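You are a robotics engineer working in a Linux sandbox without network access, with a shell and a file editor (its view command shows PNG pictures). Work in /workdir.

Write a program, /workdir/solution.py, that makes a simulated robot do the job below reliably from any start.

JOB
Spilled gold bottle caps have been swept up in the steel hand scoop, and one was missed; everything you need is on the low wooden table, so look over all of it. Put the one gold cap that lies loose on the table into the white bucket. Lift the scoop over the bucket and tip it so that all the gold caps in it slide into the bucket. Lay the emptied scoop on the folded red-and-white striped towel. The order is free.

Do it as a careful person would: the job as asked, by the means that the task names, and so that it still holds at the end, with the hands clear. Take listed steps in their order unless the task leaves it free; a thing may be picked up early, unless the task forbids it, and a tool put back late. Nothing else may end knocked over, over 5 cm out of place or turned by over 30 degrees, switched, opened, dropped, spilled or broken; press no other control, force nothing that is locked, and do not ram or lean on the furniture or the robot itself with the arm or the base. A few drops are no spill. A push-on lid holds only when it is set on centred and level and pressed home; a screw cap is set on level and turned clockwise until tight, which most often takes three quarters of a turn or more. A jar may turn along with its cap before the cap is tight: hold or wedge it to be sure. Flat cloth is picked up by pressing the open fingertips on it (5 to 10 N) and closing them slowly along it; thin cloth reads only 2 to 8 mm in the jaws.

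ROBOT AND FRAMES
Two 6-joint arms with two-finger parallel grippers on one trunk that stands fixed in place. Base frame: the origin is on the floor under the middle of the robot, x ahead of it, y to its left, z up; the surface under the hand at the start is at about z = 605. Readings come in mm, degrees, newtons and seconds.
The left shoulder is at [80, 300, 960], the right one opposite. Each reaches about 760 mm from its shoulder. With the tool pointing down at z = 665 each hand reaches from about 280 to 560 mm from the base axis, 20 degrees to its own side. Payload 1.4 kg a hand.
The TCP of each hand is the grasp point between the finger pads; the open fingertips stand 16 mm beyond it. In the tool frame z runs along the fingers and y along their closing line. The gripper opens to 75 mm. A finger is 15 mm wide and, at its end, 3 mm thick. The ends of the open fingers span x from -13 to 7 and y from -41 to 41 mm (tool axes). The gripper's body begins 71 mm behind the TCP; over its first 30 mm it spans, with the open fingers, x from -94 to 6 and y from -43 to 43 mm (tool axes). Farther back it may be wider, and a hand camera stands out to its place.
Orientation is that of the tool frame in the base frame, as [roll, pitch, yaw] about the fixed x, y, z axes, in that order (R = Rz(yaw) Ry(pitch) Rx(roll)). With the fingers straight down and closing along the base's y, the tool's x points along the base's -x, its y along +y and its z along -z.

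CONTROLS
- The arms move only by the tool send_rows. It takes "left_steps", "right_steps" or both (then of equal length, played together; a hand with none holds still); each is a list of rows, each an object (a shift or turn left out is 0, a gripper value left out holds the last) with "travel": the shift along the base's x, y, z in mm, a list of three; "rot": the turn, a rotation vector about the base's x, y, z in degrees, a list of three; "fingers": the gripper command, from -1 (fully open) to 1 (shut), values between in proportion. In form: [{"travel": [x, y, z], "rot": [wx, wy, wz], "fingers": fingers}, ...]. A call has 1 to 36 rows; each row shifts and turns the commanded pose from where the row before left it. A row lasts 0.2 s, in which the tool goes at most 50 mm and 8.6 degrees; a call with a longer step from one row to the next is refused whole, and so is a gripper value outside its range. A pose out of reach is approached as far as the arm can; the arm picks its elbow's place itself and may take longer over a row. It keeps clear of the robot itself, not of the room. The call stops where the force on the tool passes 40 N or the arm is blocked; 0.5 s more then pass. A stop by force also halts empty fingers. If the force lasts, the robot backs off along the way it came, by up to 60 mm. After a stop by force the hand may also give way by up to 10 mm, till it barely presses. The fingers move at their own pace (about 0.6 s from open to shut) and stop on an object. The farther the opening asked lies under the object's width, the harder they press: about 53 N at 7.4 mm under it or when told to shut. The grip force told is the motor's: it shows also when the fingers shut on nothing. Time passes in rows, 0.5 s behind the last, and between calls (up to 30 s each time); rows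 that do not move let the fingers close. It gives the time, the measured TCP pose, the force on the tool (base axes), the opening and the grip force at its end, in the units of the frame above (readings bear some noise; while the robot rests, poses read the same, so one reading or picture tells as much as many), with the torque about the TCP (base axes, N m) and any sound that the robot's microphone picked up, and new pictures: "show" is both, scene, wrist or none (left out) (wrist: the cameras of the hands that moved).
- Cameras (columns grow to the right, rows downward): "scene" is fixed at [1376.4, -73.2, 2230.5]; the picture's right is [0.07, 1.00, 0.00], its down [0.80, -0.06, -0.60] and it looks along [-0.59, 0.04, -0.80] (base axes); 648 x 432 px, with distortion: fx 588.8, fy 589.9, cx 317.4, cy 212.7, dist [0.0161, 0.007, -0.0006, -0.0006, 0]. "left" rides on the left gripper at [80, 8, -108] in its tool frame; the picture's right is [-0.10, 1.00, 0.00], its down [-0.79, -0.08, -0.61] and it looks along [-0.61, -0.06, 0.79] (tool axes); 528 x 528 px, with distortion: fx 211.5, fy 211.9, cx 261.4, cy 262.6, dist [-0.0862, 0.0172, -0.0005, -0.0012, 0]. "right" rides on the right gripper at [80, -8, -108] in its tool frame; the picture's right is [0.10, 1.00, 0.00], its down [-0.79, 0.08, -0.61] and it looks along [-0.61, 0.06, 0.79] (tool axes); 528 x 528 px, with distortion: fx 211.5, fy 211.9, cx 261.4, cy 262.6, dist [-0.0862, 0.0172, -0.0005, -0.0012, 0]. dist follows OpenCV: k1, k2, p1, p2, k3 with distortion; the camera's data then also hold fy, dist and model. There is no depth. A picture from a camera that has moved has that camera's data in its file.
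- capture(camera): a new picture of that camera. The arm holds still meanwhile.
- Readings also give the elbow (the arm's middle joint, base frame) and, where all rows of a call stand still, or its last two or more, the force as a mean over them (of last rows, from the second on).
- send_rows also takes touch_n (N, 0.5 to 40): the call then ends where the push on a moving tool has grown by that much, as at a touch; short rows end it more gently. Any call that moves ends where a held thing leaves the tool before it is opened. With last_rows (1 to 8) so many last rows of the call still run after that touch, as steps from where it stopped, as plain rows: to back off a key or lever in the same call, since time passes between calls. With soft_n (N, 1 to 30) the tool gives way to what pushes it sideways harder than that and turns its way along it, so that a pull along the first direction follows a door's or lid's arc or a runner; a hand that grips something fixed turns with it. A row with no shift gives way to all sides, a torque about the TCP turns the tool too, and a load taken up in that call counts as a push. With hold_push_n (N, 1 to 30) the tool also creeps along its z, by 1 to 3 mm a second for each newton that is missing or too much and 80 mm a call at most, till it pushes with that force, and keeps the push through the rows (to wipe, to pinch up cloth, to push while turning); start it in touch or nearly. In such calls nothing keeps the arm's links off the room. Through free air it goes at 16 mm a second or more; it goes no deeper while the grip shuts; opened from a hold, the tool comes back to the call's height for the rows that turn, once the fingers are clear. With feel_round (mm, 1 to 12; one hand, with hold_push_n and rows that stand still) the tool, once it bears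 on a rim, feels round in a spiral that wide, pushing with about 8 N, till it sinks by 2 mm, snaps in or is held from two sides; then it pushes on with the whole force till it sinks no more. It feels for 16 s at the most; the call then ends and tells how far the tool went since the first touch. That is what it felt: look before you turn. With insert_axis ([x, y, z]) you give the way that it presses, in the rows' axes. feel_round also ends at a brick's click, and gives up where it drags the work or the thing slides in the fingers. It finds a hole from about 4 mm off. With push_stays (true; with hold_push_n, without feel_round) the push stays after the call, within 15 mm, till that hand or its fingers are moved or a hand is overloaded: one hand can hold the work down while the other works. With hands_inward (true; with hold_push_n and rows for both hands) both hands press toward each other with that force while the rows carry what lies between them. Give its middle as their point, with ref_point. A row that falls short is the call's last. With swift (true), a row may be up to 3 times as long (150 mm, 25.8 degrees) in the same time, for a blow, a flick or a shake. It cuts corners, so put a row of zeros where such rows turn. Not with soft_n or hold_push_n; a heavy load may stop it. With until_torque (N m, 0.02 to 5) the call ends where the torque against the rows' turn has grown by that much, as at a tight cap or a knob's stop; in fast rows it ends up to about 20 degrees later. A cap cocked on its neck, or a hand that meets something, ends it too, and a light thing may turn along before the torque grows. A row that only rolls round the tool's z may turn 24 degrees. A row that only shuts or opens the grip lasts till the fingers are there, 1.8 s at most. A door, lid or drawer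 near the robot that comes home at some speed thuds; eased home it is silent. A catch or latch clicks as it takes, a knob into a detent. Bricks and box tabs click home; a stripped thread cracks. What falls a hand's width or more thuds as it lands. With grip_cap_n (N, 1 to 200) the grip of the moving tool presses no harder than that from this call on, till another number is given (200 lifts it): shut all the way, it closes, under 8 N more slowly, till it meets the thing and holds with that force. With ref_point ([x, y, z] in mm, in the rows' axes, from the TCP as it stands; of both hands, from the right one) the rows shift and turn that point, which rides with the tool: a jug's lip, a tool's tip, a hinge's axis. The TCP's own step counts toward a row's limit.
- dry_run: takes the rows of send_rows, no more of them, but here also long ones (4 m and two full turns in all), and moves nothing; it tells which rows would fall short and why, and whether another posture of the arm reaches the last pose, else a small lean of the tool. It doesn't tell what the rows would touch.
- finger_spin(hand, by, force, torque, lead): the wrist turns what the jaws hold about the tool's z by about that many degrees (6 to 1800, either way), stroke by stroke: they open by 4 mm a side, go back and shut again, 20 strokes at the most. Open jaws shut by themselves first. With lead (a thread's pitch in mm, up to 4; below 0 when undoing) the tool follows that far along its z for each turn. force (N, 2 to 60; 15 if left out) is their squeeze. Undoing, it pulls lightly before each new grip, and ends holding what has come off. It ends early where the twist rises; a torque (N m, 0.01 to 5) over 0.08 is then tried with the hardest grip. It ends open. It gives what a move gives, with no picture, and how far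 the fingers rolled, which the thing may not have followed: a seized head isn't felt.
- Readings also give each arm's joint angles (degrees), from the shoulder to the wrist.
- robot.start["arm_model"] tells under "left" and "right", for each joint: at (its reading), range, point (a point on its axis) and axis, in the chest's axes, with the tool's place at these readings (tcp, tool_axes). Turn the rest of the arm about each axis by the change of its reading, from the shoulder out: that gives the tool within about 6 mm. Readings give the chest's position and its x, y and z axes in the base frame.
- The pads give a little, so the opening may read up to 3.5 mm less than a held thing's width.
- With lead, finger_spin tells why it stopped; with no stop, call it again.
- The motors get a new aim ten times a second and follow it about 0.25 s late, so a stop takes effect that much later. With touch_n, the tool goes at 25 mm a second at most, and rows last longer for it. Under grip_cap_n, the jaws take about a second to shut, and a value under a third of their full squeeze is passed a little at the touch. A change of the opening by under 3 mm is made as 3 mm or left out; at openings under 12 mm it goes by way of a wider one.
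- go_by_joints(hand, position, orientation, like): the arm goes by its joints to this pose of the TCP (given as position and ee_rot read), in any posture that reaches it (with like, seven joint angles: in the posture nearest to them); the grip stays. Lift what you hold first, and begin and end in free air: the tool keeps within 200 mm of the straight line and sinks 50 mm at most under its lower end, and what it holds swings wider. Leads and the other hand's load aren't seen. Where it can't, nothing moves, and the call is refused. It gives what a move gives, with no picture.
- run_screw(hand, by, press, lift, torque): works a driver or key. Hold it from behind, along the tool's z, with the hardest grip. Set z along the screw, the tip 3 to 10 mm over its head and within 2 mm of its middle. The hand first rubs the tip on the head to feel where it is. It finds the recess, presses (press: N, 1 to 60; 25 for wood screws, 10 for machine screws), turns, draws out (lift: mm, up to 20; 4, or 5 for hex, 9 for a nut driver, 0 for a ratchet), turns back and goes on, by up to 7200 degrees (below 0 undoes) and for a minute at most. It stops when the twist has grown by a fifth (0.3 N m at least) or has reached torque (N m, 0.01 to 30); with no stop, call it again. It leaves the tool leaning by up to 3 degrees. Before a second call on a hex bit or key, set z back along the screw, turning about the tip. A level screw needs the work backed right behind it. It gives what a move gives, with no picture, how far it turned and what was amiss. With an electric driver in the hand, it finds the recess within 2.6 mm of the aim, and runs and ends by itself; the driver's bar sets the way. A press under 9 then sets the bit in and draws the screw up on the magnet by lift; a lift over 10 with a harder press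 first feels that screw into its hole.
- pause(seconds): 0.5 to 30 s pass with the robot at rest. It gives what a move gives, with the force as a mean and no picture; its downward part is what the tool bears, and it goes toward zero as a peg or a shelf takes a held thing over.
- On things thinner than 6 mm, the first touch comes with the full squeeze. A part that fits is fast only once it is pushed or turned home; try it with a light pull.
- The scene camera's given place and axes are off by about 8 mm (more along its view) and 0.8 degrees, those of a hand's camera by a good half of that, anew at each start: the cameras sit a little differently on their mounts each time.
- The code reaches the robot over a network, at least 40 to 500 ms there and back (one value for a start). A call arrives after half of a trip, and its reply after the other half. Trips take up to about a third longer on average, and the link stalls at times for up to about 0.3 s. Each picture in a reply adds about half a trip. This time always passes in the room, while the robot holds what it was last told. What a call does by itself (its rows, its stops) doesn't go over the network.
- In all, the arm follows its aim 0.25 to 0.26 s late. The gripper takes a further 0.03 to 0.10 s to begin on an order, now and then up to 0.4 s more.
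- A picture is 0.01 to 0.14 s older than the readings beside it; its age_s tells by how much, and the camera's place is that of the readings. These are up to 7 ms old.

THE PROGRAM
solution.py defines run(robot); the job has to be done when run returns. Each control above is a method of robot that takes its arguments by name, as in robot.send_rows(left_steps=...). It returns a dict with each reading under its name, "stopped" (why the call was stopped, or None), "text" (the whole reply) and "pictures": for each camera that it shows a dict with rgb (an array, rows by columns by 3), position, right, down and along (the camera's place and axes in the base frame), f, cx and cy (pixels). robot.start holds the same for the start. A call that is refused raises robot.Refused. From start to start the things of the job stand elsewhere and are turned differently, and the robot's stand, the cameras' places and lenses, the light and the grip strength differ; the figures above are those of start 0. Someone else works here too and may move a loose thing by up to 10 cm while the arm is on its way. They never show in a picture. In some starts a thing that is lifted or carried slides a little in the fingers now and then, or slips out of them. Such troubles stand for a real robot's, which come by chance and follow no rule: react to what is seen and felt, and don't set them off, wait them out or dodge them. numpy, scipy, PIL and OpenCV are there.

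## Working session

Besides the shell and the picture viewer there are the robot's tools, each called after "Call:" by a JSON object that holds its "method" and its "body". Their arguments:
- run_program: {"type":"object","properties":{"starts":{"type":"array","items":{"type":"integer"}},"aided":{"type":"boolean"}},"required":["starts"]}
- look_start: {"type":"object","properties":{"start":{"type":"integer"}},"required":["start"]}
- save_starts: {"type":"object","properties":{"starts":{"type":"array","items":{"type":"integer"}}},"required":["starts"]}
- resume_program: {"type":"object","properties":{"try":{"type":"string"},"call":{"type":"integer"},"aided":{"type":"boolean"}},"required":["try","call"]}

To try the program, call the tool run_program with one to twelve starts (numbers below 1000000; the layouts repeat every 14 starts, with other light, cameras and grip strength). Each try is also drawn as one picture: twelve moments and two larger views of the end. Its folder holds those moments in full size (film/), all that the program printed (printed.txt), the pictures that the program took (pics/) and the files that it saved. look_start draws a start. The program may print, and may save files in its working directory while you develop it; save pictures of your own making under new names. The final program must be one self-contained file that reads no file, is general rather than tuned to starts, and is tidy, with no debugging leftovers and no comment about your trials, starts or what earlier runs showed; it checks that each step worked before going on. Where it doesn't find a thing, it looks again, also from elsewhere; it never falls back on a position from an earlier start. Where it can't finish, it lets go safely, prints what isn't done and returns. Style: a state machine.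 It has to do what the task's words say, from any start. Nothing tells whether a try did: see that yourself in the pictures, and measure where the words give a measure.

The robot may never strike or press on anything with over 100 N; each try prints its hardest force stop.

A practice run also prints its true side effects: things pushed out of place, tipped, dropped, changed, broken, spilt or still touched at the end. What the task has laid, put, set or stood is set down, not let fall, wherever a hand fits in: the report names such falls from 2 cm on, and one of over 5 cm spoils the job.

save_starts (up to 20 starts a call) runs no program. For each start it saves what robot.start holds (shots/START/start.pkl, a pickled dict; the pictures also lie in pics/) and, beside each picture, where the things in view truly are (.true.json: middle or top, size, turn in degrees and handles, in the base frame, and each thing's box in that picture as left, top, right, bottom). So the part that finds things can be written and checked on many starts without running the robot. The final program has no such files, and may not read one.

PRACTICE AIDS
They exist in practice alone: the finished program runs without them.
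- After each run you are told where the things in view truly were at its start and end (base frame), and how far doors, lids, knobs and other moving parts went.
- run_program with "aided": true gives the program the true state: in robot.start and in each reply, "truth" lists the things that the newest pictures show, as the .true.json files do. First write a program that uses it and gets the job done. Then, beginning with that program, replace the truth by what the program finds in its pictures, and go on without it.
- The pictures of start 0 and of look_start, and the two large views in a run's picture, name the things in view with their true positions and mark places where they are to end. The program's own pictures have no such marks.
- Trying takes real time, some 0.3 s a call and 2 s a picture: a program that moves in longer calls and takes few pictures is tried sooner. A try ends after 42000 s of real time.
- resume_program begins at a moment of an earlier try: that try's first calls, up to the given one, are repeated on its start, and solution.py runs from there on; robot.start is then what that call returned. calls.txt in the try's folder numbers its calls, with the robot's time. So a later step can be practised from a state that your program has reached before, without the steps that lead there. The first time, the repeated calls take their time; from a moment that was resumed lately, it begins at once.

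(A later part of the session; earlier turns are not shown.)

```bash
cd /workdir && cat src/40_job.py; cat dev/logger.py; cat dev/pr dev/build
```

```text
# ---------------------------------------------------------------- the job

# Places to look from, for the left hand; the first is also where a hand waits.
STATIONS = np.array([(330, 330, 960, 0, 5, 0), (440, 60, 960, -32, 15, 0), (330, 130, 960, -32, -5, 0),
                     (500, 320, 950, 0, 22, 0), (470, 350, 940, -75, 0, 0)], float)
OPEN_GAP = 62.0
CAP_FORCE, FULL_FORCE = 20.0, 200.0
MOST_SETBACKS = 6


class State(Enum):
    SURVEY = auto()
    PICK_CAP = auto()
    PUT_CAP = auto()
    PICK_SCOOP = auto()
    POUR = auto()
    LAY_SCOOP = auto()
    RECOVER = auto()
    LET_GO = auto()
    FINISH = auto()
    DONE = auto()


class Job:
    """The state machine: each state is the method of that name, and returns the next state."""

    def __init__(self, robot):
        self.robot = robot
        self.arms = [Arm(robot, "right"), Arm(robot, "left")]
        self.bucket = self.towel = self.cap = self.scoop = None
        self.picked_from = self.first_hold = self.hold = None
        self.cap_in_bucket = self.scoop_empty = self.scoop_laid = self.maybe_spilled = False
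        self.part = "bucket"
        self.setbacks = {"bucket": 0, "cap": 0, "scoop": 0}

    def run(self):
        state = State.SURVEY
        while state is not State.DONE and sum(self.setbacks.values()) < 4 * MOST_SETBACKS:
            try:
                state = getattr(self, state.name.lower())()
            except (Setback, self.robot.Refused) as setback:
                print(f"{state.name}: {setback}")
                self.setbacks[self.part] += 1
                state = State.RECOVER
        self.report()

    # ------------------------------------------------------------ states

    def survey(self):
        """Looks over the table and chooses what to do next."""
        self.part = "bucket"
        if self.given_up():
            return State.FINISH
        if self.bucket is None:
            self.bucket = self.search(find_bucket, "bucket")
            self.measure_bucket(self.nearer_arm(self.bucket))
        if not self.scoop_laid:
            self.scoop = self.look_for(self.lying_scoop, self.arms[::-1])

        self.part = "cap"
        if not self.given_up():
            everywhere = self.maybe_spilled or not self.cap_in_bucket
            self.cap = self.look_for(self.loose_cap, self.arms, STATIONS if everywhere else STATIONS[:1])
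            if self.cap is not None:
                self.cap_in_bucket = False
                return State.PICK_CAP

        self.part = "scoop"
        if self.given_up() or (self.scoop_empty and self.scoop_laid):
            return State.FINISH
        if self.scoop is None:
            raise Setback("the scoop is not to be seen")
        return State.PICK_SCOOP

    def pick_cap(self):
        def plan():
            return self.checked(planner, planner.shaft(planner.cap_grasp(self.cap)), "cap")

        def correction(view):
            view.hide(bucket_shape(self.bucket, -30))
            last, self.cap = self.cap, find_cap(view, self.cap, 150)
            if self.cap is None:
                raise Setback("the cap is no longer there")
            return np.r_[self.cap - last, 0, 0, 0]

        arm = self.arm = min(self.arms, key=self.effort_for_cap)
        arm.open(OPEN_GAP)
        planner = self.planner(arm)
        self.grasp(plan, correction, slack=14, force=CAP_FORCE, widths=(12, 38))
        return State.PUT_CAP

    def put_cap(self):
        """Sets the cap down on the bucket's floor."""
        arm = self.arm
        arm.retreat()
        self.measure_bucket(arm)
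        planner = Planner(arm.side, self.bucket, arm.gap + 10)
        poses = (planner.floor_pose(FLOOR_Z + CAP_HEIGHT + 1 + lift) for lift in (0, 8, 14, 20, 28, 36))
        bottom = next((pose for pose in poses if planner.allows([pose], least_room=6)), None)
        if bottom is None:
            raise Setback("the hand does not get down into the bucket")
        shaft = planner.shaft(bottom)
        self.travel(arm, shaft[-1])
        shaft[:, :2] += self.confirm_bucket(arm.look()) - planner.bucket
        arm.way_out = shaft
        arm.move(shaft[:0:-1], speed=90)
        arm.lower(shaft, slack=10 if bottom[Z] < FLOOR_Z + 20 else 4)
        if arm.pose[Z] > FLOOR_Z + CAP_HEIGHT + 42:
            raise Setback("the hand is held up above the bucket's floor")
        self.release(planner.gap)
        arm.retreat(speed=110)
        if not shows_gold(arm.look(), [*self.bucket, 0] + circle(FLOOR_RADIUS + 20, FLOOR_Z)):
            raise Setback("no cap shows in the bucket")
        self.cap_in_bucket = True
        return State.SURVEY

    def pick_scoop(self):
        def plan():
            return self.checked(planner, planner.shaft(planner.handle_grasp(self.scoop)), "scoop's handle")

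        def correction(view):
            last, self.scoop = self.scoop, find_scoop(view)
            if self.scoop is None:
                raise Setback("the scoop is no longer there")
            return np.r_[self.scoop.place(GRIP) - last.place(GRIP), turn_between(last.axes, self.scoop.axes)[Z], 0, 0]

        arm = self.arm = self.nearer_arm(self.scoop.origin)
        if not self.scoop_laid:
            self.towel = self.search(self.whole_towel, "towel")
        self.measure_bucket(arm)
        arm.open(OPEN_GAP)
        planner = self.planner(arm)
        self.scoop_laid = False
        self.grasp(plan, correction, slack=0, force=FULL_FORCE, widths=(11, 27))
        self.hold = self.first_hold = self.scoop.in_tool(arm.pose)
        self.hold.origin[Y] -= self.hold.place(GRIP)[Y]
        return State.LAY_SCOOP if self.scoop_empty else State.POUR

    def pour(self):
        """Tips the scoop over the bucket, while the other hand's camera watches it run empty."""
        arm, watcher = self.arm, self.other(self.arm)
        arm.retreat(speed=100)
        self.look_past_scoop()
        for _ in range(3):
            planner = self.planner(arm)
            tipping = self.checked(planner, planner.pour(), "bucket's opening")
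            self.travel(arm, tipping[0])
            self.confirm_bucket(self.look_past_scoop())
            if self.lip_slid(planner) < 15:
                break
        arm.move(tipping[1:], speed=100)
        try:
            self.move_over(watcher, self.watching_pose(watcher))
            for _ in range(4):
                self.scoop_empty = not shows_gold(watcher.look(), bowl_shape(self.hold.in_base(arm.pose), 40))
                if self.scoop_empty:
                    return State.LAY_SCOOP
                arm.move([raised(tipping[-1], 25), tipping[-2], tipping[-1]] * 2, speed=180)
            raise Setback("a cap stays in the scoop")
        finally:
            if self.holding():
                self.look_past_scoop()
                arm.move(raised(tipping[::-1], self.lip_slid(planner)), speed=120)

    def lay_scoop(self):
        def plan():
            planner = self.planner(arm)
            return self.checked(planner, planner.shaft(planner.lay(self.towel)), "towel")

        def correction(view):
            planner = self.planner(arm)
            last, self.towel = self.towel, find_towel(self.look_past_scoop(view), near=self.towel)
            if self.towel is None:
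                raise Setback("the towel is no longer there")
            return np.r_[(self.towel - last)[:2], 0, 0, 0, 0] if self.lip_slid(planner) < 15 else None

        arm = self.arm
        arm.retreat(speed=100)
        if self.towel is None:
            self.towel = self.search(self.whole_towel, "towel")
        shaft = self.approach(plan, correction, levels=(3, 1))
        arm.lower(shaft, slack=0)
        if arm.pose[Z] > shaft[0, Z] + 25:
            raise Setback("the scoop is held up above the towel")
        self.scoop = self.hold.in_base(arm.pose)
        self.release(50)
        arm.move(shaft[1:4], speed=100)
        self.check_laid(shaft[3])
        return State.SURVEY

    def recover(self):
        """Backs off after a setback, and goes on from what the hand still holds."""
        if self.picked_from is not None and not self.holding():
            self.maybe_spilled = True
            self.release(OPEN_GAP)
        self.arm.retreat(speed=100)
        if not self.holding():
            self.bucket = None
            return State.SURVEY
        if self.given_up():
            return State.LET_GO
        self.bucket = self.search(find_bucket, "bucket")
        if self.hold is None:
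            return State.PUT_CAP
        self.measure_bucket(self.other(self.arm))
        return State.LAY_SCOOP if self.scoop_empty else State.POUR

    def let_go(self):
        """Sets what the hand holds down where it was picked up."""
        arm, shaft = self.arm, self.picked_from
        self.travel(arm, shaft[-1])
        arm.way_out = shaft
        arm.move(shaft[:1:-1], speed=100)
        arm.lower(shaft, slack=0)
        self.release(OPEN_GAP)
        return State.SURVEY

    def finish(self):
        for arm in self.arms:
            self.travel(arm, self.station(arm, STATIONS[0]))
        return State.DONE

    def report(self):
        left = [words for done, words in ((self.cap_in_bucket, "a loose cap is not in the bucket"),
                                          (self.scoop_empty, "the scoop is not emptied into the bucket"),
                                          (self.scoop_laid, "the scoop is not on the towel")) if not done]
        print("Not done: " + "; ".join(left) + "." if left else "The job is done.")

    # ------------------------------------------------------------ moving

    def given_up(self):
        return self.setbacks[self.part] >= MOST_SETBACKS

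    def holding(self):
        return self.picked_from is not None and self.arm.gap > 8

    def other(self, arm):
        return self.arms[arm is self.arms[0]]

    def nearer_arm(self, place):
        return min(self.arms, key=lambda arm: apart(arm_base(arm.side), place))

    def planner(self, arm):
        return Planner(arm.side, self.bucket, arm.gap, self.hold if arm is self.arm else None)

    def effort_for_cap(self, arm):
        planner = Planner(arm.side, self.bucket, OPEN_GAP)
        return planner.cost(planner.cap_grasp(self.cap)[None])[0] + 0.2 * apart(arm_base(arm.side), self.cap)

    @staticmethod
    def checked(planner, poses, what):
        if not planner.allows(poses):
            raise Setback(f"the arm does not get at the {what}")
        return poses

    @staticmethod
    def station(arm, pose):
        return pose * [1, arm.side, 1, arm.side, 1, arm.side]

    def watching_pose(self, arm):
        place = np.array([380.0, arm.side * max(300.0, arm.side * self.bucket[Y] + 270)])
        return np.array([*place, 1050, bearing(self.bucket - place), 48, 0])

    def move_over(self, arm, pose):
        """Rises, and goes to a pose above all that stands near."""
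        arm.retreat()
        if abs(pose - arm.aim).max() > 1:
            arm.move(self.planner(arm).route(arm.aim, pose), speed=160 if self.hold is None else 120)

    def travel(self, arm, pose):
        """As move_over, after the other hand has made room."""
        self.move_over(self.other(arm), self.station(self.other(arm), STATIONS[0]))
        self.move_over(arm, pose)

    def approach(self, plan, correction, levels):
        """Comes down a planned shaft, looks at each of these levels of it, and follows what it sees.

        A small correction shifts the shaft; after a large one, or None, it is planned anew.
        """
        arm = self.arm
        for _ in range(4):
            shaft = plan()
            top = shaft[levels[0]]
            across = [raised(arm.aim, top[Z] - arm.aim[Z]), top]
            if not (len(arm.way_out) and self.planner(arm).allows(trace([arm.aim, *across]), least_room=20)):
                self.travel(arm, shaft[-1])
                across = shaft[levels[0]:][::-1]
            arm.way_out = shaft
            arm.move(across)
            for level, lower in zip(levels, [*levels[1:], levels[-1]]):
                shift = correction(arm.look())
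                if shift is None or np.linalg.norm(shift) > 20 or not self.planner(arm).allows(shaft[:level] + shift):
                    break
                shaft[:level + 1] += shift
                arm.move(shaft[lower:max(level, lower + 1)][::-1], speed=100)
            else:
                return shaft
        raise Setback("the hand's goal does not stay put")

    def grasp(self, plan, correction, slack, force, widths):
        """Brings the fingers round a thing, makes sure that it is between them, and closes them."""
        arm = self.arm
        shaft = self.approach(plan, correction, levels=(4, 1))
        arm.lower(shaft, slack)
        off = shaft[0] + correction(arm.look()) - arm.pose
        if np.linalg.norm(off[:2]) > 10 or abs(off[Z]) > 16:
            raise Setback("the fingers are not round it")
        arm.grip(force)
        if not widths[0] < arm.gap < widths[1]:
            arm.open(OPEN_GAP)
            raise Setback("the fingers did not close on it")
        self.picked_from = shaft

    def release(self, gap):
        self.picked_from = self.hold = None
        self.arm.open(gap)

    # ------------------------------------------------------------ looking

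    def look_for(self, find, arms, stations=STATIONS):
        """Looks from one place after another, with the free hands, until something is found."""
        for station in stations:
            for arm in arms:
                if arm is not self.arm or self.hold is None:
                    self.travel(arm, self.station(arm, station))
                    found = find(arm.look())
                    if found is not None:
                        return found
        return None

    def search(self, find, what):
        found = self.look_for(find, [self.arm, self.other(self.arm)])
        if found is None:
            raise Setback(f"the {what} is not to be seen")
        return found

    def lying_scoop(self, view):
        view.hide(bucket_shape(self.bucket, 20))
        return find_scoop(view)

    def whole_towel(self, view):
        view.hide(bucket_shape(self.bucket, 20))
        return find_towel(view)

    def loose_cap(self, view):
        view.hide(bucket_shape(self.bucket, 0))
        if self.scoop is not None:
            view.hide(bowl_shape(self.scoop, 30))
        return find_cap(view, view.pose, 350)

    def measure_bucket(self, arm):
        """Measures the bucket from close above, as this arm's own readings have it."""
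        base = arm_base(arm.side)[:2]
        yaw = bearing(self.bucket - base)
        self.travel(arm, np.array([*base + min(apart(self.bucket, base) - 45, 500) * heading(yaw), 950, yaw, 18, 0]))
        found = find_bucket(arm.look())
        if found is None:
            raise Setback("the bucket is no longer there")
        self.bucket = found

    def confirm_bucket(self, view):
        found = find_bucket(view, near=self.bucket)
        if found is None:
            raise Setback("the bucket is no longer there")
        return found

    def look_past_scoop(self, view=None):
        """Notes how the scoop sits in the hand, and returns the view of the rest."""
        view = view or self.arm.look()
        self.hold = find_hold(view, self.first_hold) or self.hold
        view.hide(bowl_shape(self.hold.in_base(view.pose), 3))
        return view

    def lip_slid(self, planner):
        """How far the scoop's lip has moved in the hand since the planner was made."""
        return np.linalg.norm(self.hold.place(LIP) - planner.hold.place(LIP))

    def check_laid(self, above):
        """Looks at the whole of the scoop that has just been let go."""
        arm = self.arm
        wish = above - [*70 * heading(above[YAW]), 0, 0, above[PITCH], 0]
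        play = np.array([30, 30, 0, 0, 8, 8])
        arm.move([self.planner(arm).eased(wish, above, wish - play, wish + play)])
        view = arm.look()
        arm.move([above])
        self.scoop = find_scoop(view) or self.scoop
        self.scoop_empty = not shows_gold(view, bowl_shape(self.scoop, 0))
        view.hide(bowl_shape(self.scoop, 3))
        towel = find_towel(view, near=self.towel)
        self.scoop_laid = towel is not None and apart(self.scoop.place(SOLE), towel) < 40
        if not (self.scoop_empty and self.scoop_laid):
            raise Setback("the scoop does not lie empty on the towel")


def run(robot):
    Job(robot).run()


import pickle as _pickle, time as _time, builtins as _b, traceback as _tb
np.set_printoptions(precision=1, suppress=True, linewidth=220)
_lines = []
def _note(*a): _lines.append(' '.join(str(x) for x in a))
def print(*a): _note('>>>', *a); _b.print(*a)
class _Log:
    def __init__(s, robot):
        s.r = robot; s.start = robot.start; s.Refused = robot.Refused; s.items = []; s.last = robot.start; s.n = 0; s.seen = {}; s.np = 0
        s.keep(robot.start); s.truth(robot.start)
    def keep(s, o):
        import sys
        f = sys._getframe(2); names = []
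        while f and len(names) < 9:
            n = f.f_code.co_name; f = f.f_back
            if n == 'run': break
            if not n.startswith(('_', '<')) and n not in ('move', 'move_over', 'look'): names.append(n)
        e = {k: v for k, v in s.last.items() if k not in ('pictures', 'text')}
        e['truth'] = o.get('truth'); e['tag'] = '>'.join(names[::-1]); e['n'] = s.n
        e['pictures'] = {c: {**p, 'rgb': cv2.imencode('.png', np.array(p['rgb']))[1]} for c, p in o.get('pictures', {}).items()}
        s.np += len(e['pictures']); s.items.append(e); return e['tag']
    def truth(s, o):
        if o.get('truth'):
            tr = o['truth']; caps = [t['centre'] for t in tr if t['name'] == 'spare screw cap']
            now = {t['name'].split()[-1]: (t['centre'], t['yaw'], t['tilt']) for t in tr if t['name'] in ('bucket', 'flour scoop', 'folded tea towel')}
            now['caps'] = caps
            ch = {k: v for k, v in now.items() if s.seen.get(k) != v}; s.seen.update(now)
            if ch: _note('      truth', ch)
    def send_rows(s, **k):
        o = s.r.send_rows(**k); s.last = o; s.n += 1; tag = s.keep(o)
        h = 'left' if 'left_steps' in k else 'right'
        p = pose_from(o[h + '_position'], Rotation.from_euler('xyz', o[h + '_ee_rot'], degrees=True).as_matrix())
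        _note(f"#{s.n} t{o['time']} {h[0]} {tag} n{len(k[h+'_steps'])} {p} F{o[h+'_contact_force']} g{o[h+'_finger_gap']}/{o[h+'_grasp_force']}",
              ('STOP ' + o['stopped'][8:75]) if o['stopped'] else '', [l for l in o['text'].split('\n') if 'reach' in l or 'heard' in l or 'clear of' in l] or '')
        return o
    def capture(s, **k):
        o = s.r.capture(**k); s.n += 1; tag = s.keep(o); _note(f"#{s.n} capture {k['camera']} pic{s.np-1} {tag}"); s.truth(o); return o
def _watch(name):
    f = globals()[name]
    def _g(*a, **k):
        r = f(*a, **k)
        _note('     ', name, (r.origin, Rotation.from_matrix(r.axes if name != 'find_hold' else a[1].axes.T @ r.axes).as_euler('ZYX', degrees=True)) if isinstance(r, Frame) else r); return r
    globals()[name] = _g
for _n in 'find_bucket find_cap find_scoop find_hold find_towel shows_gold mount_error'.split(): _watch(_n)
def _prelude(log): pass
_run = run
def run(robot):
    log = _Log(robot)
    try: _prelude(log); _run(log)
    except Exception: print(_tb.format_exc()[-900:])
    finally:
        _pickle.dump(log.items, open('log.pkl', 'wb')); open('trace.txt', 'w').write('\n'.join(_lines) + '\n')
#!/bin/bash
cat /workdir/runs/$1/trace.txt | sed 's/array//g; s/\.0\b//g; s/  */ /g; s/\. / /g; s/\.\]/]/g' | cut -c1-${2:-200}
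#!/bin/bash
cd /workdir; cat src/*.py "$@" > solution.py && python -c "import solution" && wc -l solution.py; rm -rf __pycache__
```

```bash
cd /workdir && dev/pr 008_start4 170
```

```text
 truth {'bucket': ([500, -50, 737], -90, 0), 'scoop': ([450, 260, 626], 0, 0), 'towel': ([340, 120, 613], -90, 0), 'caps': [[501, -229, 613], [450, 258, 622], [414, 259, 
 mount_error [0.5 3.1 2.9]
 mount_error [-0.5 0 -0.7]
#1 t1.9 l survey>search>look_for>travel>retreat n4 [397.1 297.2 929.5 -0.6 -0.4 -0.5] F[-1.1, 0.4, -2.4] g75/0 
#2 t3.8 l survey>search>look_for>travel n5 [332 327.9 960.7 0.1 4.4 0 ] F[4.9, 0.4, 0.7] g75/0 
#3 t5.4 r survey>search>look_for>travel>retreat n4 [ 393.6 -303.5 927.8 -0.1 -1.1 -0.3] F[-0.2, 0.3, -1.6] g75/0 
#4 t7.2 r survey>search>look_for>travel n5 [ 331.6 -330.7 958.5 -0.1 4.7 -0.1] F[6.9, -0.9, 2.3] g75/0 
#5 capture right pic3 survey>search>look_for
 mount_error [0 3.4 2.9]
 find_bucket [496.9 -67.3]
#6 t11.1 r survey>measure_bucket>travel n11 [457.7 -89.9 951.4 27.7 18.5 0.1] F[-7, -2.6, -2] g75/0.1 
#7 capture right pic4 survey>measure_bucket
 mount_error [-0.1 2.8 3.3]
 find_bucket [496.3 -55.9]
#8 t15.1 r survey>look_for>travel n11 [ 331 -329.4 957.8 0.1 4.8 -0.2] F[4.3, 1, 2.2] g75/0.1 
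#9 capture left pic5 survey>look_for
 mount_error [-0.9 -0 -0.6]
 find_scoop (([478.5, 264.5, 630 ]), ([-0.2, 0 , 0 ]))
#10 capture right pic6 survey>look_for
 mount_error [0.2 3 2.9]
 find_cap [ 488.1 -240.6 613 ]
#11 t18.5 r pick_cap>open n2 [ 329.4 -329.4 958.8 0.1 5 -0.3] F[3.3, 0.1, 0.7] g62/0.1 
#12 t21.5 r pick_cap>grasp>approach>travel n8 [ 476.6 -289.1 937.5 -37.6 -6.1 7.9] F[5, -1.1, 1.6] g62/0.1 
#13 t23.9 r pick_cap>grasp>approach n8 [ 482.8 -281.3 766.7 -36.8 -5.6 8.1] F[-2.5, -0.3, 1.6] g62/0.2 
#14 capture right pic7 pick_cap>grasp>approach
 mount_error [0.6 3.1 4.8]
 find_cap [ 498 -229.9 613 ]
#15 t27.1 r pick_cap>grasp>approach n8 [ 498.5 -236.4 662.3 -39.3 -5.8 5.3] F[-4.6, -0.3, 1.7] g62/0 
#16 capture right pic8 pick_cap>grasp>approach
 find_cap [ 501.3 -228 613 ]
#17 t29 r pick_cap>grasp>approach n3 [ 501.2 -233.1 660.2 -39.2 -5.6 5.4] F[-5.1, -1.2, 1.5] g62/0 
#18 t30.3 r pick_cap>grasp>lower n2 [ 500.3 -232 653.6 -39.3 -5.7 5.3] F[-3.9, -0.7, 2.7] g62/0 
#19 t31.6 r pick_cap>grasp>lower n2 [ 497.6 -231.3 645 -39.3 -6 5.1] F[-4.5, -1.2, 1.4] g62/0 
#20 t32.8 r pick_cap>grasp>lower n2 [ 499.7 -229.6 636.6 -39.3 -5.9 5.2] F[-9.2, -1, 4.6] g62/0 
#21 t34 r pick_cap>grasp>lower n2 [ 499.2 -228.6 628.1 -39.3 -6 5.1] F[-6.6, -1.2, 3.7] g62/0 
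#22 t35.2 r pick_cap>grasp>lower n2 [ 500.3 -227.8 623.5 -39.3 -6.1 4.8] F[-10.9, -1.8, 6.4] g62/0.3 
#23 t36.5 r pick_cap>grasp>lower n2 [ 500.4 -227.9 623.3 -39.3 -6.3 4.6] F[-6.8, -0.8, 7.6] g62/0.3 
#24 t37.7 r pick_cap>grasp>lower n2 [ 500.5 -227.9 624 -39.3 -6.2 4.6] F[6.3, 0.1, 0.6] g62/0.1 
#25 capture right pic9 pick_cap>grasp
 find_cap [ 501.7 -226.8 613 ]
#26 t41.7 r pick_cap>grasp>grip n3 [ 500.5 -228.8 622.4 -39.1 -5.7 4.5] F[-9.4, -0.8, 4.7] g32.6/16.1 
#27 t45.1 r put_cap>retreat n13 [ 478.3 -287.5 929 -38.2 -7.3 7.2] F[7.2, -0.2, 0.8] g32.6/16.6 
#28 t48.6 r put_cap>measure_bucket>travel n12 [456.6 -80.2 950.7 28.8 18.2 0.1] F[3, 1.4, 1.2] g32.6/16.2 
#29 capture right pic10 put_cap>measure_bucket
 truth {'caps': [[460, -76, 941], [450, 258, 622], [414, 259, 621]]}
 find_bucket [496.6 -55.9]
#30 t54.6 r put_cap>travel n20 [532.8 -88.2 926.6 145.6 -22.4 -1.3] F[5.1, 2.9, -0.3] g31.9/15.9 
#31 capture right pic11 put_cap
 truth {'caps': [[535, -87, 914], [450, 258, 622], [414, 259, 621]]}
 find_bucket [502.4 -58 ]
#32 t60.1 r put_cap n18 [538.8 -83.2 664.2 146.7 -21.7 -2.1] F[-6.1, -5.5, 3.8] g31.9/16 
#33 t61.5 r put_cap>lower n2 [537.4 -84.2 657.1 146.6 -21.6 -2.1] F[-6, -4.3, 4.4] g31.9/16.2 
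#34 t63.5 r put_cap>lower n2 [536.5 -85.8 649.5 146.6 -21.2 -2.1] F[-5.8, -3.6, 4.7] g31.9/16.3 
#35 t65 r put_cap>lower n2 [536.2 -87.4 641 146.4 -20.9 -2 ] F[-4.7, -3.6, 3.1] g31.9/16.3 
#36 t66.3 r put_cap>lower n2 [536.7 -84.1 633.5 146.7 -21 -2.1] F[2, 1.9, 0.4] g31.9/16.4 
#37 t68 r put_cap>lower n2 [540.7 -84.3 631.1 146.4 -21.2 -2.3] F[-7.1, -4.5, 8.1] g31.9/16.2 
#38 t69.6 r put_cap>lower n2 [539.8 -82.1 631.4 146.3 -21.9 -2.5] F[0.7, 1.3, 5] g31.9/16.5 
#39 t71 r put_cap>lower n2 [535.9 -84 631.3 146.5 -21.8 -2.7] F[-1.6, -3.6, 1.6] g31.7/15.8 
#40 t72.2 r put_cap>release>open n2 [532.3 -86.6 630 146.3 -21 -1.8] F[2.3, 0.9, -1.3] g42.7/0 
#41 t76.5 r put_cap>retreat n17 [541.1 -89.1 921.3 146.1 -22.2 -1.2] F[0.2, 0.9, -1.8] g42.7/0 
#42 capture right pic12 put_cap
 truth {'caps': [[538, -88, 617], [450, 258, 622], [414, 259, 621]]}
 shows_gold True
#43 t82.4 r survey>look_for>travel n23 [ 330.1 -330 957.5 0.4 4.6 -0.1] F[5.4, -0.1, 2] g42.7/0.1 
#44 capture left pic13 survey>look_for
 mount_error [-1.9 -1.1 -0.4]
 find_scoop (([477.7, 264.7, 630 ]), ([-0.5, 0 , 0 ]))
#45 capture right pic14 survey>look_for
 find_cap None
#46 capture left pic15 survey>look_for
 mount_error [-2 -1.1 -0.5]
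 find_cap None
#47 capture left pic16 pick_scoop>search>look_for
 mount_error [-2 -1.1 -0.5]
 find_towel [345 129 -3]
#48 t89.2 l pick_scoop>measure_bucket>travel n14 [449 -16.3 955 -38.5 18.8 -0.1] F[-8.5, 7.9, -4.5] g75/0.1 
#49 capture left pic17 pick_scoop>measure_bucket
 find_bucket [494.6 -62.8]
#50 t91.4 l pick_scoop>open n2 [448.6 -16.4 955.6 -38.5 18.8 -0.1] F[-5.3, 4.6, -2.7] g62/0.1 
#51 t94.8 l pick_scoop>grasp>approach>travel n12 [517.7 264.2 937.9 -1.4 7.3 -0.1] F[-1.7, 0.3, 0.7] g62/0 
#52 t97.2 l pick_scoop>grasp>approach n8 [521 263.3 772.7 -0.8 5.6 0 ] F[0.2, 0.2, 1.4] g62/0.2 
#53 capture left pic18 pick_scoop>grasp>approach
 find_scoop (([478.9, 261 , 630 ]), ([-0., 0., 0]))
#54 t100.7 l pick_scoop>grasp>approach n8 [520.5 261.6 668 -0.1 5.2 -0.1] F[-10.1, 1.5, 4.1] g62/0 
#55 capture left pic19 pick_scoop>grasp>approach
 find_scoop (([474.3, 260.1, 630 ]), ([-1.5, 0 , 0 ]))
#56 t103 l pick_scoop>grasp>approach n3 [516.3 260.1 662.7 -1 5 0 ] F[5.2, -0.1, -2.4] g62/0 
#57 t104.3 l pick_scoop>grasp>lower n2 [517.8 259.8 661.6 -1 5.4 0 ] F[-3.5, 1.5, 2.5] g62/0 
#58 t105.5 l pick_scoop>grasp>lower n2 [515.4 259.3 652.8 -1 5.1 0 ] F[-5.3, 1.5, 2.1] g62/0.1 
#59 t106.8 l pick_scoop>grasp>lower n2 [515.5 258.6 642.3 -1.1 5 0 ] F[-5.4, 0.4, 2.9] g62/0.1 
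#60 t108 l pick_scoop>grasp>lower n2 [516.9 259.4 635.8 -1 5.1 0 ] F[-7.3, 0.5, 2.6] g62/0.1 
#61 t109.3 l pick_scoop>grasp>lower n2 [515.9 258.3 630.1 -1.2 5 0 ] F[-4.7, 1.8, 2.2] g62/0 
#62 capture left pic20 pick_scoop>grasp
 find_scoop (([467.3, 259.5, 630 ]), ([-3.8, 0 , 0 ]))
#63 t112.1 l pick_scoop>grasp>grip n3 [517.1 257.9 629.8 -1.2 5.2 0 ] F[-1.4, 0.3, 0.6] g21.6/53.8 
#64 t116.5 l pour>retreat n18 [519.2 263.2 927.9 -0.6 6.2 -0.1] F[-7.7, -0.5, -3.1] g21.6/54 
#65 capture left pic21 pour>look_past_scoop
 truth {'scoop': ([452, 262, 921], 1, 1), 'caps': [[538, -88, 617], [452, 261, 917], [416, 260, 916]]}
 find_hold (([46.3, -1 , -1.4]), ([ 2.6, -3 , -0.1]))
#66 t123.2 l pour>travel n17 [509.8 127.2 933.2 77.9 -2.1 -15.6] F[5.9, -0.7, -0.7] g21.1/53.5 
#67 capture left pic22 pour>look_past_scoop
 truth {'scoop': ([500, 67, 929], 79, 17), 'caps': [[538, -88, 617], [502, 66, 925], [495, 31, 928]]}
 find_hold (([47.5, -1.6, 0.4]), ([ 2.5, -4.9, -0.1]))
 find_bucket [502.6 -50 ]
#68 t130 l pour n23 [ 471.2 -26.1 1005.8 21.8 85.4 -8.9] F[2.3, -5.4, -2] g21.1/53.4 ['heard: thud, thud']
#69 t134.2 r pour n17 [ 377.7 -332.7 1050.7 66.9 47.6 0 ] F[-2.6, 2.6, -2.1] g42.7/0.1 
#70 capture right pic23 pour
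 truth {'scoop': ([485, -31, 931], 85, 87), 'caps': [[538, -88, 617], [456, -76, 617], [457, -39, 617]]}
 shows_gold False
#71 capture left pic24 pour>look_past_scoop
 find_hold (([46.4, -1.1, 0.4]), ([ 1.2, -8 , -0.1]))
#72 t140.9 l pour n20 [509.9 125.9 946.4 77.6 -1.4 -15.7] F[10.2, -3.4, 1.5] g20.9/53.7 
#73 t145.4 r lay_scoop>approach>travel n17 [ 330.6 -331 961.7 0.3 5.6 0.4] F[-0.8, -0.5, -0.8] g42.7/0 
#74 t148.6 l lay_scoop>approach>travel n10 [404.4 182.4 929.3 43.8 -2.5 0.6] F[8.2, -3, -0.3] g20.9/54.3 
#75 t151.2 l lay_scoop>approach n9 [407.2 182.6 742.2 43.4 -2 -0.1] F[-1.4, -1.4, 1.3] g20.9/54.7 
#76 capture left pic25 lay_scoop>approach
 truth {'scoop': ([363, 138, 729], 45, 10)}
 find_hold (([44.9, -0.9, 7 ]), ([ 2.6, -15.2, -0.3]))
 find_towel None
>>> LAY_SCOOP: the towel is no longer there
#77 t155.9 l recover>retreat n12 [401.7 185 924.6 43.2 -2.9 1.2] F[-0.3, -1.7, -3.5] g20.9/54.2 
#78 t159 l recover>search>look_for>travel n11 [331.8 329.9 957.8 0.1 4.9 0.3] F[1.6, -1.3, 0] g20.9/54.2 
#79 capture right pic26 recover>search>look_for
 truth {'scoop': ([267, 324, 936], 1, 16)}
 find_bucket [496.3 -65.2]
#80 t163.3 r recover>measure_bucket>travel n14 [454.6 -88.8 952.7 27.9 18.2 0 ] F[-7.7, -4.1, -3.1] g42.7/0.1 
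#81 capture right pic27 recover>measure_bucket
 find_bucket [496.1 -56.4]
#82 t167.7 r lay_scoop>search>look_for>travel n14 [ 332.5 -327.9 958.3 0.1 4.9 -0.2] F[3.6, 0.7, 0.2] g42.7/0 
#83 capture right pic28 lay_scoop>search>look_for
 find_towel [339 99 -3]
#84 t171.6 l lay_scoop>approach>travel n11 [385.2 169.8 933.1 44.3 -8.6 0.4] F[-4.8, 1.7, -2.6] g20.9/54.5 
#85 t174.3 l lay_scoop>approach n9 [395 161.1 741.5 47.7 -8.6 0 ] F[0.4, 0.3, 0.8] g20.9/53.9 
#86 capture left pic29 lay_scoop>approach
 truth {'scoop': ([356, 116, 722], 49, 13)}
 find_hold (([40.6, -1.3, 11.2]), ([ 5.6, -26.4, -1.3]))
 find_towel None
>>> LAY_SCOOP: the towel is no longer there
#87 t178.8 l recover>retreat n12 [384.7 165.6 926.2 45.1 -9.7 1.4] F[0.1, -0.9, -3.9] g20.9/53.8 
#88 t181.9 l recover>search>look_for>travel n11 [332.4 328.3 956.4 0 4.9 0.2] F[3.7, 0, -0.2] g20.9/53.8 
#89 capture right pic30 recover>search>look_for
 truth {'scoop': ([273, 324, 922], 1, 25)}
 find_bucket [496.8 -69.2]
#90 t186.3 r recover>measure_bucket>travel n14 [454.3 -93.4 952.7 27.4 18.1 -0 ] F[-3.6, -2.9, -1.6] g42.7/0 
#91 capture right pic31 recover>measure_bucket
 find_bucket [495.9 -56.4]
#92 t190.7 r lay_scoop>search>look_for>travel n14 [ 333.2 -330.5 957.9 -0.3 5.1 0.1] F[3.6, 1.5, -1.2] g42.7/0 
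#93 capture right pic32 lay_scoop>search>look_for
 find_towel [339 99 -3]
#94 t194.8 l lay_scoop>approach>travel n12 [384.7 161.3 930 40.6 -19.7 -0.3] F[-5.4, 2.3, -1.4] g20.9/54 
#95 t197.5 l lay_scoop>approach n9 [397.2 153.7 741.5 42.1 -19.5 -0.5] F[0.3, 0.3, -0.1] g20.9/54.3 
#96 capture left pic33 lay_scoop>approach
 truth {'scoop': ([353, 111, 735], 43, 10)}
 find_hold (([40.9, -1.2, 14.2]), ([ 2.8, -26.2, -0.7]))
 find_towel [336 105 1]
#97 t200.8 l lay_scoop>approach n6 [390.5 158.5 674.3 42.3 -20 0.1] F[-5.5, 0.2, 3.5] g20.9/53.9 
#98 capture left pic34 lay_scoop>approach
 truth {'scoop': ([347, 113, 669], 43, 9)}
 find_hold (([40.8, -1.6, 12.8]), ([ 5.1, -25 , -1.1]))
 find_towel [336 108 1]
#99 t203.5 l lay_scoop>approach n3 [392.5 160.5 674.5 42.3 -19.9 -0.2] F[-0.6, -1, 0.5] g20.9/53.6 
#100 t204.8 l lay_scoop>lower n2 [391.4 160.5 667.8 42.2 -19.7 -0.4] F[-0.3, -0.5, 1.1] g20.9/53.2 
#101 t206.1 l lay_scoop>lower n2 [387.5 161.2 659.3 42.2 -20 -0.1] F[-4.6, 1.1, 3.1] g20.9/53.9 
#102 t207.3 l lay_scoop>lower n2 [387.7 161.2 650.7 42.3 -20.1 0.1] F[-4, -1, 1.5] g20.9/53.9 
#103 t208.6 l lay_scoop>lower n2 [390.1 160.7 646.7 42.2 -20.2 0 ] F[-3.7, 0.2, 4.3] g20.9/54.2 
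#104 t209.8 l lay_scoop>lower n2 [390.8 159.4 644.3 42.2 -20.4 -0.1] F[-3.9, 1.5, 7.7] g20.9/54.2 
#105 t211.1 l lay_scoop>lower n2 [392.1 160.7 641.3 42.5 -20.6 -0.3] F[-2.8, 1.3, 7.3] g20.9/54.1 
#106 t212.9 l lay_scoop>release>open n2 [392.4 160.3 641.9 42.5 -20.6 -0.4] F[-1.7, 0.7, 0.6] g49.9/0 
#107 t215.4 l lay_scoop n8 [387.7 159.6 734.3 42.4 -21 0.2] F[3.6, 0.4, -2.4] g49.9/0 
#108 t217.5 l lay_scoop>check_laid n6 [334.2 120.4 737.6 42.2 0.2 -2.3] F[5.2, -0.9, -2.9] g49.9/0 
#109 capture left pic35 lay_scoop>check_laid
 truth {'scoop': ([350, 111, 642], 44, 2)}
#110 t220.1 l lay_scoop>check_laid n6 [390.1 158.2 741.2 42.3 -20.2 -0.3] F[-6.5, -0.2, 2.2] g49.9/0 
 find_scoop (([365.4, 116.3, 645 ]), ([43.2, 0 , 0 ]))
 shows_gold False
 find_towel [342 102 1]
#111 t223.2 l survey>look_for>travel>retreat n9 [382.1 158.4 927.6 40.7 -21.7 0.7] F[0.1, 0.6, -2.1] g49.9/0 
#112 t225.8 l survey>look_for>travel n9 [331.4 328.7 958.9 0.1 4.3 0 ] F[3.3, -0.5, 1.3] g49.9/0.1 
#113 capture right pic36 survey>look_for
 find_cap None
#114 capture left pic37 survey>look_for
 find_cap None
>>> The job is done.
```

```bash
cd /workdir && dev/pr 008_start24 190 | sed -n '1,140p' | grep -v "lower n2" | cut -c1-190
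```

```text
 truth {'bucket': ([600, -50, 737], -90, 0), 'scoop': ([550, 260, 626], 0, 0), 'towel': ([440, 120, 613], -90, 0), 'caps': [[523, -227, 613], [550, 258, 622], [514, 259, 621]]}
 mount_error [-6.5 4.6 8.9]
 mount_error [ 0.8 0.2 -0.1]
#1 t1.9 l survey>search>look_for>travel>retreat n4 [395.1 300.2 928 -0.5 -0.9 0.6] F[-4.6, 0.1, -3.3] g75/0.1 
#2 t3.7 l survey>search>look_for>travel n5 [330.6 331 959 0 4.5 0.2] F[4, -0.8, 0.9] g75/0.1 
#3 t5.3 r survey>search>look_for>travel>retreat n4 [ 397.5 -302.6 928.8 0 -0.5 -0.3] F[-4.1, -0.8, -3] g75/0.1 
#4 t7.1 r survey>search>look_for>travel n5 [ 330.4 -329.8 957.8 -0.3 4.4 -0.4] F[2.6, 1.8, 1.2] g75/0.1 
#5 capture right pic3 survey>search>look_for
 mount_error [-6.8 4.7 8.6]
 find_bucket None
#6 capture left pic4 survey>search>look_for
 mount_error [0.7 0.1 0.2]
 find_bucket None
#7 t11.8 r survey>search>look_for>travel n12 [440.7 -61.3 962.3 31.4 15.4 0.1] F[-9.9, -7.4, -3.3] g75/0.2 
#8 capture right pic5 survey>search>look_for
 mount_error [-6.4 4.7 9.1]
 find_bucket [593.4 -43.7]
#9 t14.4 r survey>measure_bucket>travel n5 [508.3 -81.5 953 25.9 18.4 0 ] F[-3.8, -1.3, -1.3] g75/0 
#10 capture right pic6 survey>measure_bucket
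 mount_error [-6.7 4.6 8 ]
 find_bucket [599.7 -47.7]
#11 t18.4 r survey>look_for>travel n12 [ 330.5 -329.7 958.6 0.2 4.8 -0.3] F[5.8, 0.9, 1.2] g75/0.1 
#12 capture left pic7 survey>look_for
 mount_error [ 0.3 -0 0.1]
 find_scoop (([566.8, 259.9, 630 ]), ([3.2, 0 , 0 ]))
#13 capture right pic8 survey>look_for
 mount_error [-6.1 4.4 8.7]
 find_cap [ 547.5 -239.6 613 ]
#14 t21.6 r pick_cap>open n2 [ 329.9 -330.2 958.4 0.1 4.8 -0.2] F[4.2, -0.3, 0.9] g62/0.1 
#15 t24.8 r pick_cap>grasp>approach>travel n10 [ 519.8 -279.1 935.2 -50.6 -1.4 6.8] F[-14.1, 0.6, -4] g62/0 
#16 t27.1 r pick_cap>grasp>approach n8 [ 534.1 -269.7 767.1 -47.2 -2.9 4.9] F[-3.3, 1, 2.7] g62/0.1 
#17 capture right pic9 pick_cap>grasp>approach
 find_cap [ 533.2 -228.6 613 ]
#18 t29.9 r pick_cap>grasp>approach n8 [ 533.9 -229.1 661.7 -51 -2.5 2 ] F[-7.1, -1.4, 2.7] g62/0 
#19 capture right pic10 pick_cap>grasp>approach
 find_cap [ 526.8 -224.8 613 ]
#20 t31.8 r pick_cap>grasp>approach n3 [ 520.1 -225.9 648.8 -51 -3.6 0.5] F[8.3, -1.1, -3.4] g62/0.1 
#28 capture right pic11 pick_cap>grasp
 find_cap [ 526.3 -224.3 613 ]
#29 t43.7 r pick_cap>grasp>grip n3 [ 527.9 -223.1 622.2 -51.1 -2.6 1.9] F[0.1, -0.4, 1.7] g31.6/15.7 
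#30 t47.1 r put_cap>retreat n13 [ 523.8 -276.5 928.1 -50.4 -1.7 6.7] F[14.1, -1.6, 3.4] g31.6/16.3 
#31 t50.5 r put_cap>measure_bucket>travel n13 [515.6 -89.8 952.5 24.2 18.5 -0.1] F[10.4, 4.2, 3.2] g31.6/15.8 
#32 capture right pic12 put_cap>measure_bucket
 truth {'caps': [[516, -98, 933], [550, 258, 622], [514, 259, 621]]}
 find_bucket [599.3 -44.1]
#33 t57.6 r put_cap>travel n19 [615 -51.7 939.6 143 -11.9 -22.1] F[-8.7, -4.9, -0.5] g31.6/17.1 
#34 capture right pic13 put_cap
 truth {'caps': [[620, -60, 918], [550, 258, 622], [514, 259, 621]]}
 find_bucket [609.7 -37 ]
#35 t59.3 r put_cap n17 [626.8 -44.6 939.5 143.2 -12.4 -22.9] F[-4.8, -2.7, 0.5] g31.6/16.7 ["right hand out of reach, approached as far as the arm can: row 2 (row 2: the arm can't take that
>>> PUT_CAP: the right arm cannot reach
#36 t64.5 r recover>search>look_for>travel n22 [ 325.4 -328.4 950 1 5.3 1 ] F[6.8, -1.2, 1.6] g31.6/16.9 
#37 capture right pic14 recover>search>look_for
 truth {'caps': [[324, -325, 939], [550, 258, 622], [514, 259, 621]]}
 find_bucket None
#38 capture left pic15 recover>search>look_for
 mount_error [-0.5 0.1 0.2]
 find_bucket None
#39 t69.1 r recover>search>look_for>travel n12 [435.9 -60.6 953.4 32.1 16.5 1.2] F[-9.3, -6.8, -3.6] g31.6/16.1 
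#40 capture right pic16 recover>search>look_for
 truth {'caps': [[440, -69, 937], [550, 258, 622], [514, 259, 621]]}
 find_bucket None
#41 t72.9 r recover>search>look_for>travel n12 [ 327.6 -328.7 948.6 0.4 5.6 1.1] F[2.4, 0.9, 0.7] g31.6/16 
#42 t76 l recover>search>look_for>travel n12 [439.6 60.9 962.5 -31.6 15.4 0 ] F[-0.7, 1.3, -0.4] g75/0.1 
#43 capture left pic17 recover>search>look_for
 truth {'caps': [[326, -325, 936], [550, 258, 622], [514, 259, 621]]}
 mount_error [ 1 -0.3 0.6]
 find_bucket [588 -39.6]
#44 t80 l put_cap>measure_bucket>travel n12 [332.9 330.5 958.6 0.2 5 0.2] F[4.1, 0.5, 0.7] g75/0.1 
#45 t83.2 r put_cap>measure_bucket>travel n12 [504.7 -78.8 944.3 26.3 19.5 1 ] F[-10.5, -5.1, -4] g31.6/16.2 
#46 capture right pic18 put_cap>measure_bucket
 truth {'caps': [[508, -86, 927], [550, 258, 622], [514, 259, 621]]}
 find_bucket [596.7 -45 ]
#47 t90.2 r put_cap>travel n19 [606.8 -50.4 930 143 -9.9 -20.2] F[-10.3, -6.2, -2.4] g31.3/17.2 
#48 capture right pic19 put_cap
 truth {'caps': [[614, -57, 899], [550, 258, 622], [514, 259, 621]]}
 find_bucket [607.9 -36.7]
#49 t91.8 r put_cap n18 [618.1 -43.6 933.2 143.2 -10.4 -21.4] F[-6.4, -3.5, -0.3] g31.3/17.6 ["right hand out of reach, approached as far as the arm can: row 2 (row 2: the arm can't take tha
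>>> PUT_CAP: the right arm cannot reach
#50 t96.6 r recover>search>look_for>travel n22 [ 388 -285.1 939.2 42.7 1.2 -5.4] F[2.7, -0.2, -0.7] g7.8/0 STOP in row 16 (right hand): the held thing left the tool; the commanded ['heard: t
>>> RECOVER: stopped in row 16 (right hand): the held thing left the tool
#51 t98.2 r recover>release>open n2 [ 387.5 -286 938.9 42.6 1.1 -5.3] F[-2.9, 0, -1.4] g62/0 
#52 t100.5 r survey>search>look_for>travel n8 [ 333.2 -331 959.2 0.3 4.9 -0.2] F[3.2, -0.1, -0.4] g62/0.2 
#53 capture right pic20 survey>search>look_for
 truth {'caps': [[705, -97, 621], [550, 258, 622], [514, 259, 621]]}
 find_bucket None
#54 capture left pic21 survey>search>look_for
 find_bucket None
#55 t104.9 r survey>search>look_for>travel n12 [440.5 -63.2 963 31.1 15.8 0 ] F[-7, -4.7, -2.9] g62/0 
#56 capture right pic22 survey>search>look_for
 find_bucket [588.8 -42.1]
#57 t107.2 r survey>measure_bucket>travel n5 [508.7 -80.8 950.2 26 18.1 0 ] F[-12, -5.4, -4.5] g62/0.1 
#58 capture right pic23 survey>measure_bucket
 find_bucket [599.6 -47.6]
#59 t111.1 r survey>look_for>travel n12 [ 334.6 -330.3 960.1 -0.2 5.2 -0.4] F[4.3, 0.7, 1.2] g62/0.2 
#60 capture left pic24 survey>look_for
 find_scoop (([566.9, 259.1, 630 ]), ([3., 0., 0]))
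#61 capture right pic25 survey>look_for
 find_cap None
#62 capture left pic26 survey>look_for
 find_cap None
#63 t116 r survey>look_for>travel n12 [441 -63.3 963.1 31.2 15.7 0.1] F[-6.2, -5.2, -2.7] g62/0 
#64 capture right pic27 survey>look_for
 find_cap None
#65 t119.6 r survey>look_for>travel n12 [ 333.4 -329.1 958.4 -0.3 5.1 -0.4] F[2.5, 0.7, 0.1] g62/0 
#66 t122.7 l survey>look_for>travel n12 [442.1 62.1 960.8 -31.3 15.1 0.1] F[-7.7, 5.7, -3.8] g75/0.1 
#67 capture left pic28 survey>look_for
 find_cap None
#68 t126.4 l survey>look_for>travel n12 [335.9 329.7 957.3 0 5 0.4] F[5.6, 0.8, 0.6] g75/0 
#69 t128.9 r survey>look_for>travel n9 [ 330 -130.5 963.3 31.4 -4.2 0.2] F[-4.3, -4.5, -2.4] g62/0.1 
#70 capture right pic29 survey>look_for
 find_cap None
#71 t131.9 r survey>look_for>travel n9 [ 330.4 -330 958 -0.3 4.6 -0.4] F[3, 0.3, 0.4] g62/0.1 
#72 t134.5 l survey>look_for>travel n9 [332.2 131.5 959 -31.5 -4.8 0.1] F[-3.7, 2.8, -1.2] g75/0.1 
#73 capture left pic30 survey>look_for
 find_cap None
#74 t137.4 l survey>look_for>travel n9 [330.7 329.8 956.9 0.3 4.4 0.4] F[6.1, 0.1, 2] g75/0 
#75 t139.8 r survey>look_for>travel n8 [ 497.5 -322.7 951.6 -0.4 21.8 -0.3] F[-5.4, -0.4, -2.2] g62/0.2 
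#76 capture right pic31 survey>look_for
 find_cap None
#77 t142.6 r survey>look_for>travel n8 [ 333.9 -329.6 959.7 -0.3 5.3 0.1] F[3.7, 0.8, 0.7] g62/0.1 
#78 t145 l survey>look_for>travel n8 [498.1 322.5 949.6 0.5 21.6 0.2] F[-6.7, -0.2, -2.8] g75/0.1 
#79 capture left pic32 survey>look_for
 find_cap None
#80 t147.8 l survey>look_for>travel n8 [335.8 329.2 957.3 0.2 5.1 0.1] F[0.6, -0.9, -1] g75/0 
#81 t151.2 r survey>look_for>travel n13 [ 469.3 -351.2 942.6 74.2 0.6 -0.4] F[-6.3, 0.5, -1.4] g62/0 
#82 capture right pic33 survey>look_for
 find_cap None
#83 t155.1 r survey>look_for>travel n13 [ 332.3 -329.5 959.5 0.3 4.7 0.1] F[7.8, 0.5, 2.3] g62/0 
#84 t158.5 l survey>look_for>travel n13 [470.8 351.4 941 -74.1 0.2 0.5] F[-6, 0.7, -1.4] g75/0.1 
#85 capture left pic34 survey>look_for
 find_cap None
#86 t162.2 l pick_scoop>search>look_for>travel n13 [333.3 329.7 956.7 -0.3 4.5 -0.1] F[3.6, -0.6, 1] g75/0.2 
```

```bash
cd /workdir && cat dev/views.py dev/data.py dev/sheet.py; ls runs/008_start24 runs/008_start24/pics | head -70
```

```text
import sys,os; sys.path.insert(0,'/workdir/dev')
from data import *
from common import rpy
S=source('00_','10_','11_','20_')
def pose(e,c): return S.pose_from(e[c+'_position'],rpy(e[c+'_ee_rot']))
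CAL={}
def calib(key,e,c,p):
    if (key,c) not in CAL:
        v=S.View(p,pose(e,c),e[c+'_finger_gap']); CAL[key,c]=S.colour_cast(v),S.mount_error(v)
    return CAL[key,c]
def views(run,pick=lambda i,e,c:True):
    """calibrated hand views of a run (or of a saved start, by number)"""
    if isinstance(run,int):
        st,T=start(run); L=[(st,c,st['pictures'][c],T) for c in('scene','right','left')]
    else: L=list(shots(run))
    for e,c,p,T in L[:3]:
        if c!='scene': calib(run,e,c,p)
    for i,(e,c,p,T) in enumerate(L):
        if c!='scene' and pick(i,e,c):
            v=S.View(p,pose(e,c),e[c+'_finger_gap'],*CAL[run,c]); v.rgb=p['rgb']; v.T=T; v.label=f'{str(run).replace("_start","s")}/{i}'; v.name=c; v.e=e
            yield v
def dots(v,im,P,col=(0,255,0),k=1,r=1):
    for u in (v.project(np.atleast_2d(P))+.5)*k-.5: cv2.circle(im,tuple(int(x) for x in u.round()),r,col,-1)
R7=[f'007_start{s}' for s in range(20,32)]
import pickle,glob,sys,numpy as np,cv2,json,types
np.set_printoptions(precision=2,suppress=True,linewidth=220)
def source(*names):
    m=types.ModuleType('sol'); sys.modules['sol']=m
    for f in sorted(glob.glob('/workdir/src/*.py')):
        if not names or any(n in f for n in names): exec(compile(open(f).read(),f,'exec'),m.__dict__)
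    return m
def shots(run):
    """(entry, camera name, picture, truth so far) for each picture of a run"""
    d=glob.glob('/workdir/runs/'+run+'*')[0] if not run.startswith('/') else run
    T={}
    for e in pickle.load(open(d+'/log.pkl','rb')):
        if e.get('truth'):
            T=dict(T)
            for t in e['truth']: T[t['name'].split()[-1]]=t
            T['caps']=[t['centre'] for t in e['truth'] if t['name']=='spare screw cap']
        for c,p in e['pictures'].items():
            yield e,c,{**p,'rgb':cv2.imdecode(p['rgb'],1)},T
def start(s):
    st=pickle.load(open(f'/workdir/shots/{s}/start.pkl','rb')); T={'caps':[]}
    for c in ('scene','left','right'):
        for t in json.load(open(f'/workdir/shots/{s}/pics/000_{c}.true.json'))['things']:
            T[t['name'].split()[-1]]=t
            if t['name']=='spare screw cap' and t['centre'] not in T['caps']: T['caps'].append(t['centre'])
    return st,T
def tile(ims,out,cols,size):
    rows=(len(ims)+cols-1)//cols; W=np.zeros((rows*size,cols*size,3),np.uint8)
    for i,(lab,im) in enumerate(ims):
        im=np.clip(im,0,255).astype(np.uint8)
        if im.ndim==2: im=np.dstack([im]*3)
        k=size/max(im.shape[:2]); im=cv2.resize(im,None,fx=k,fy=k,interpolation=cv2.INTER_AREA if k<1 else cv2.INTER_CUBIC)[:size,:size].copy()
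        cv2.putText(im,str(lab),(2,12),0,0.42,(255,0,255),1,cv2.LINE_AA)
        W[(i//cols)*size:(i//cols)*size+im.shape[0],(i%cols)*size:(i%cols)*size+im.shape[1]]=im
    cv2.imwrite(out,W[...,::-1])
import sys,glob,os
from PIL import Image,ImageDraw
def sheet(files,out,cols=4,size=480):
    rows=(len(files)+cols-1)//cols
    W=Image.new('RGB',(cols*size,rows*size))
    for i,f in enumerate(files):
        im=Image.open(f).convert('RGB'); k=size/max(im.size); im=im.resize((int(im.width*k),int(im.height*k)),Image.LANCZOS)
        ImageDraw.Draw(im).text((3,3),f.replace('/workdir/','').replace('runs/','').replace('/pics',''),fill=(255,0,255))
        W.paste(im,((i%cols)*size,(i//cols)*size))
    W.save(out)
if __name__=='__main__':
    sheet(sys.argv[4:],sys.argv[1],int(sys.argv[2]),int(sys.argv[3]))
runs/008_start24:
calls.txt
film
film.png
log.pkl
pics
printed.txt
solution.py
trace.txt

runs/008_start24/pics:
000_left.json
000_left.png
000_right.json
000_right.png
000_scene.json
000_scene.png
006_right.json
006_right.png
007_left.json
007_left.png
010_right.json
010_right.png
012_right.json
012_right.png
015_left.json
015_left.png
016_right.json
016_right.png
021_right.json
021_right.png
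024_right.json
024_right.png
034_right.json
034_right.png
040_right.json
040_right.png
043_right.json
043_right.png
047_right.json
047_right.png
048_left.json
048_left.png
050_right.json
050_right.png
054_left.json
054_left.png
058_right.json
058_right.png
061_right.json
061_right.png
067_right.json
067_right.png
068_left.json
068_left.png
071_right.json
071_right.png
073_right.json
073_right.png
076_left.json
076_left.png
077_right.json
077_right.png
078_left.json
078_left.png
080_right.json
080_right.png
084_left.json
084_left.png
088_right.json
```

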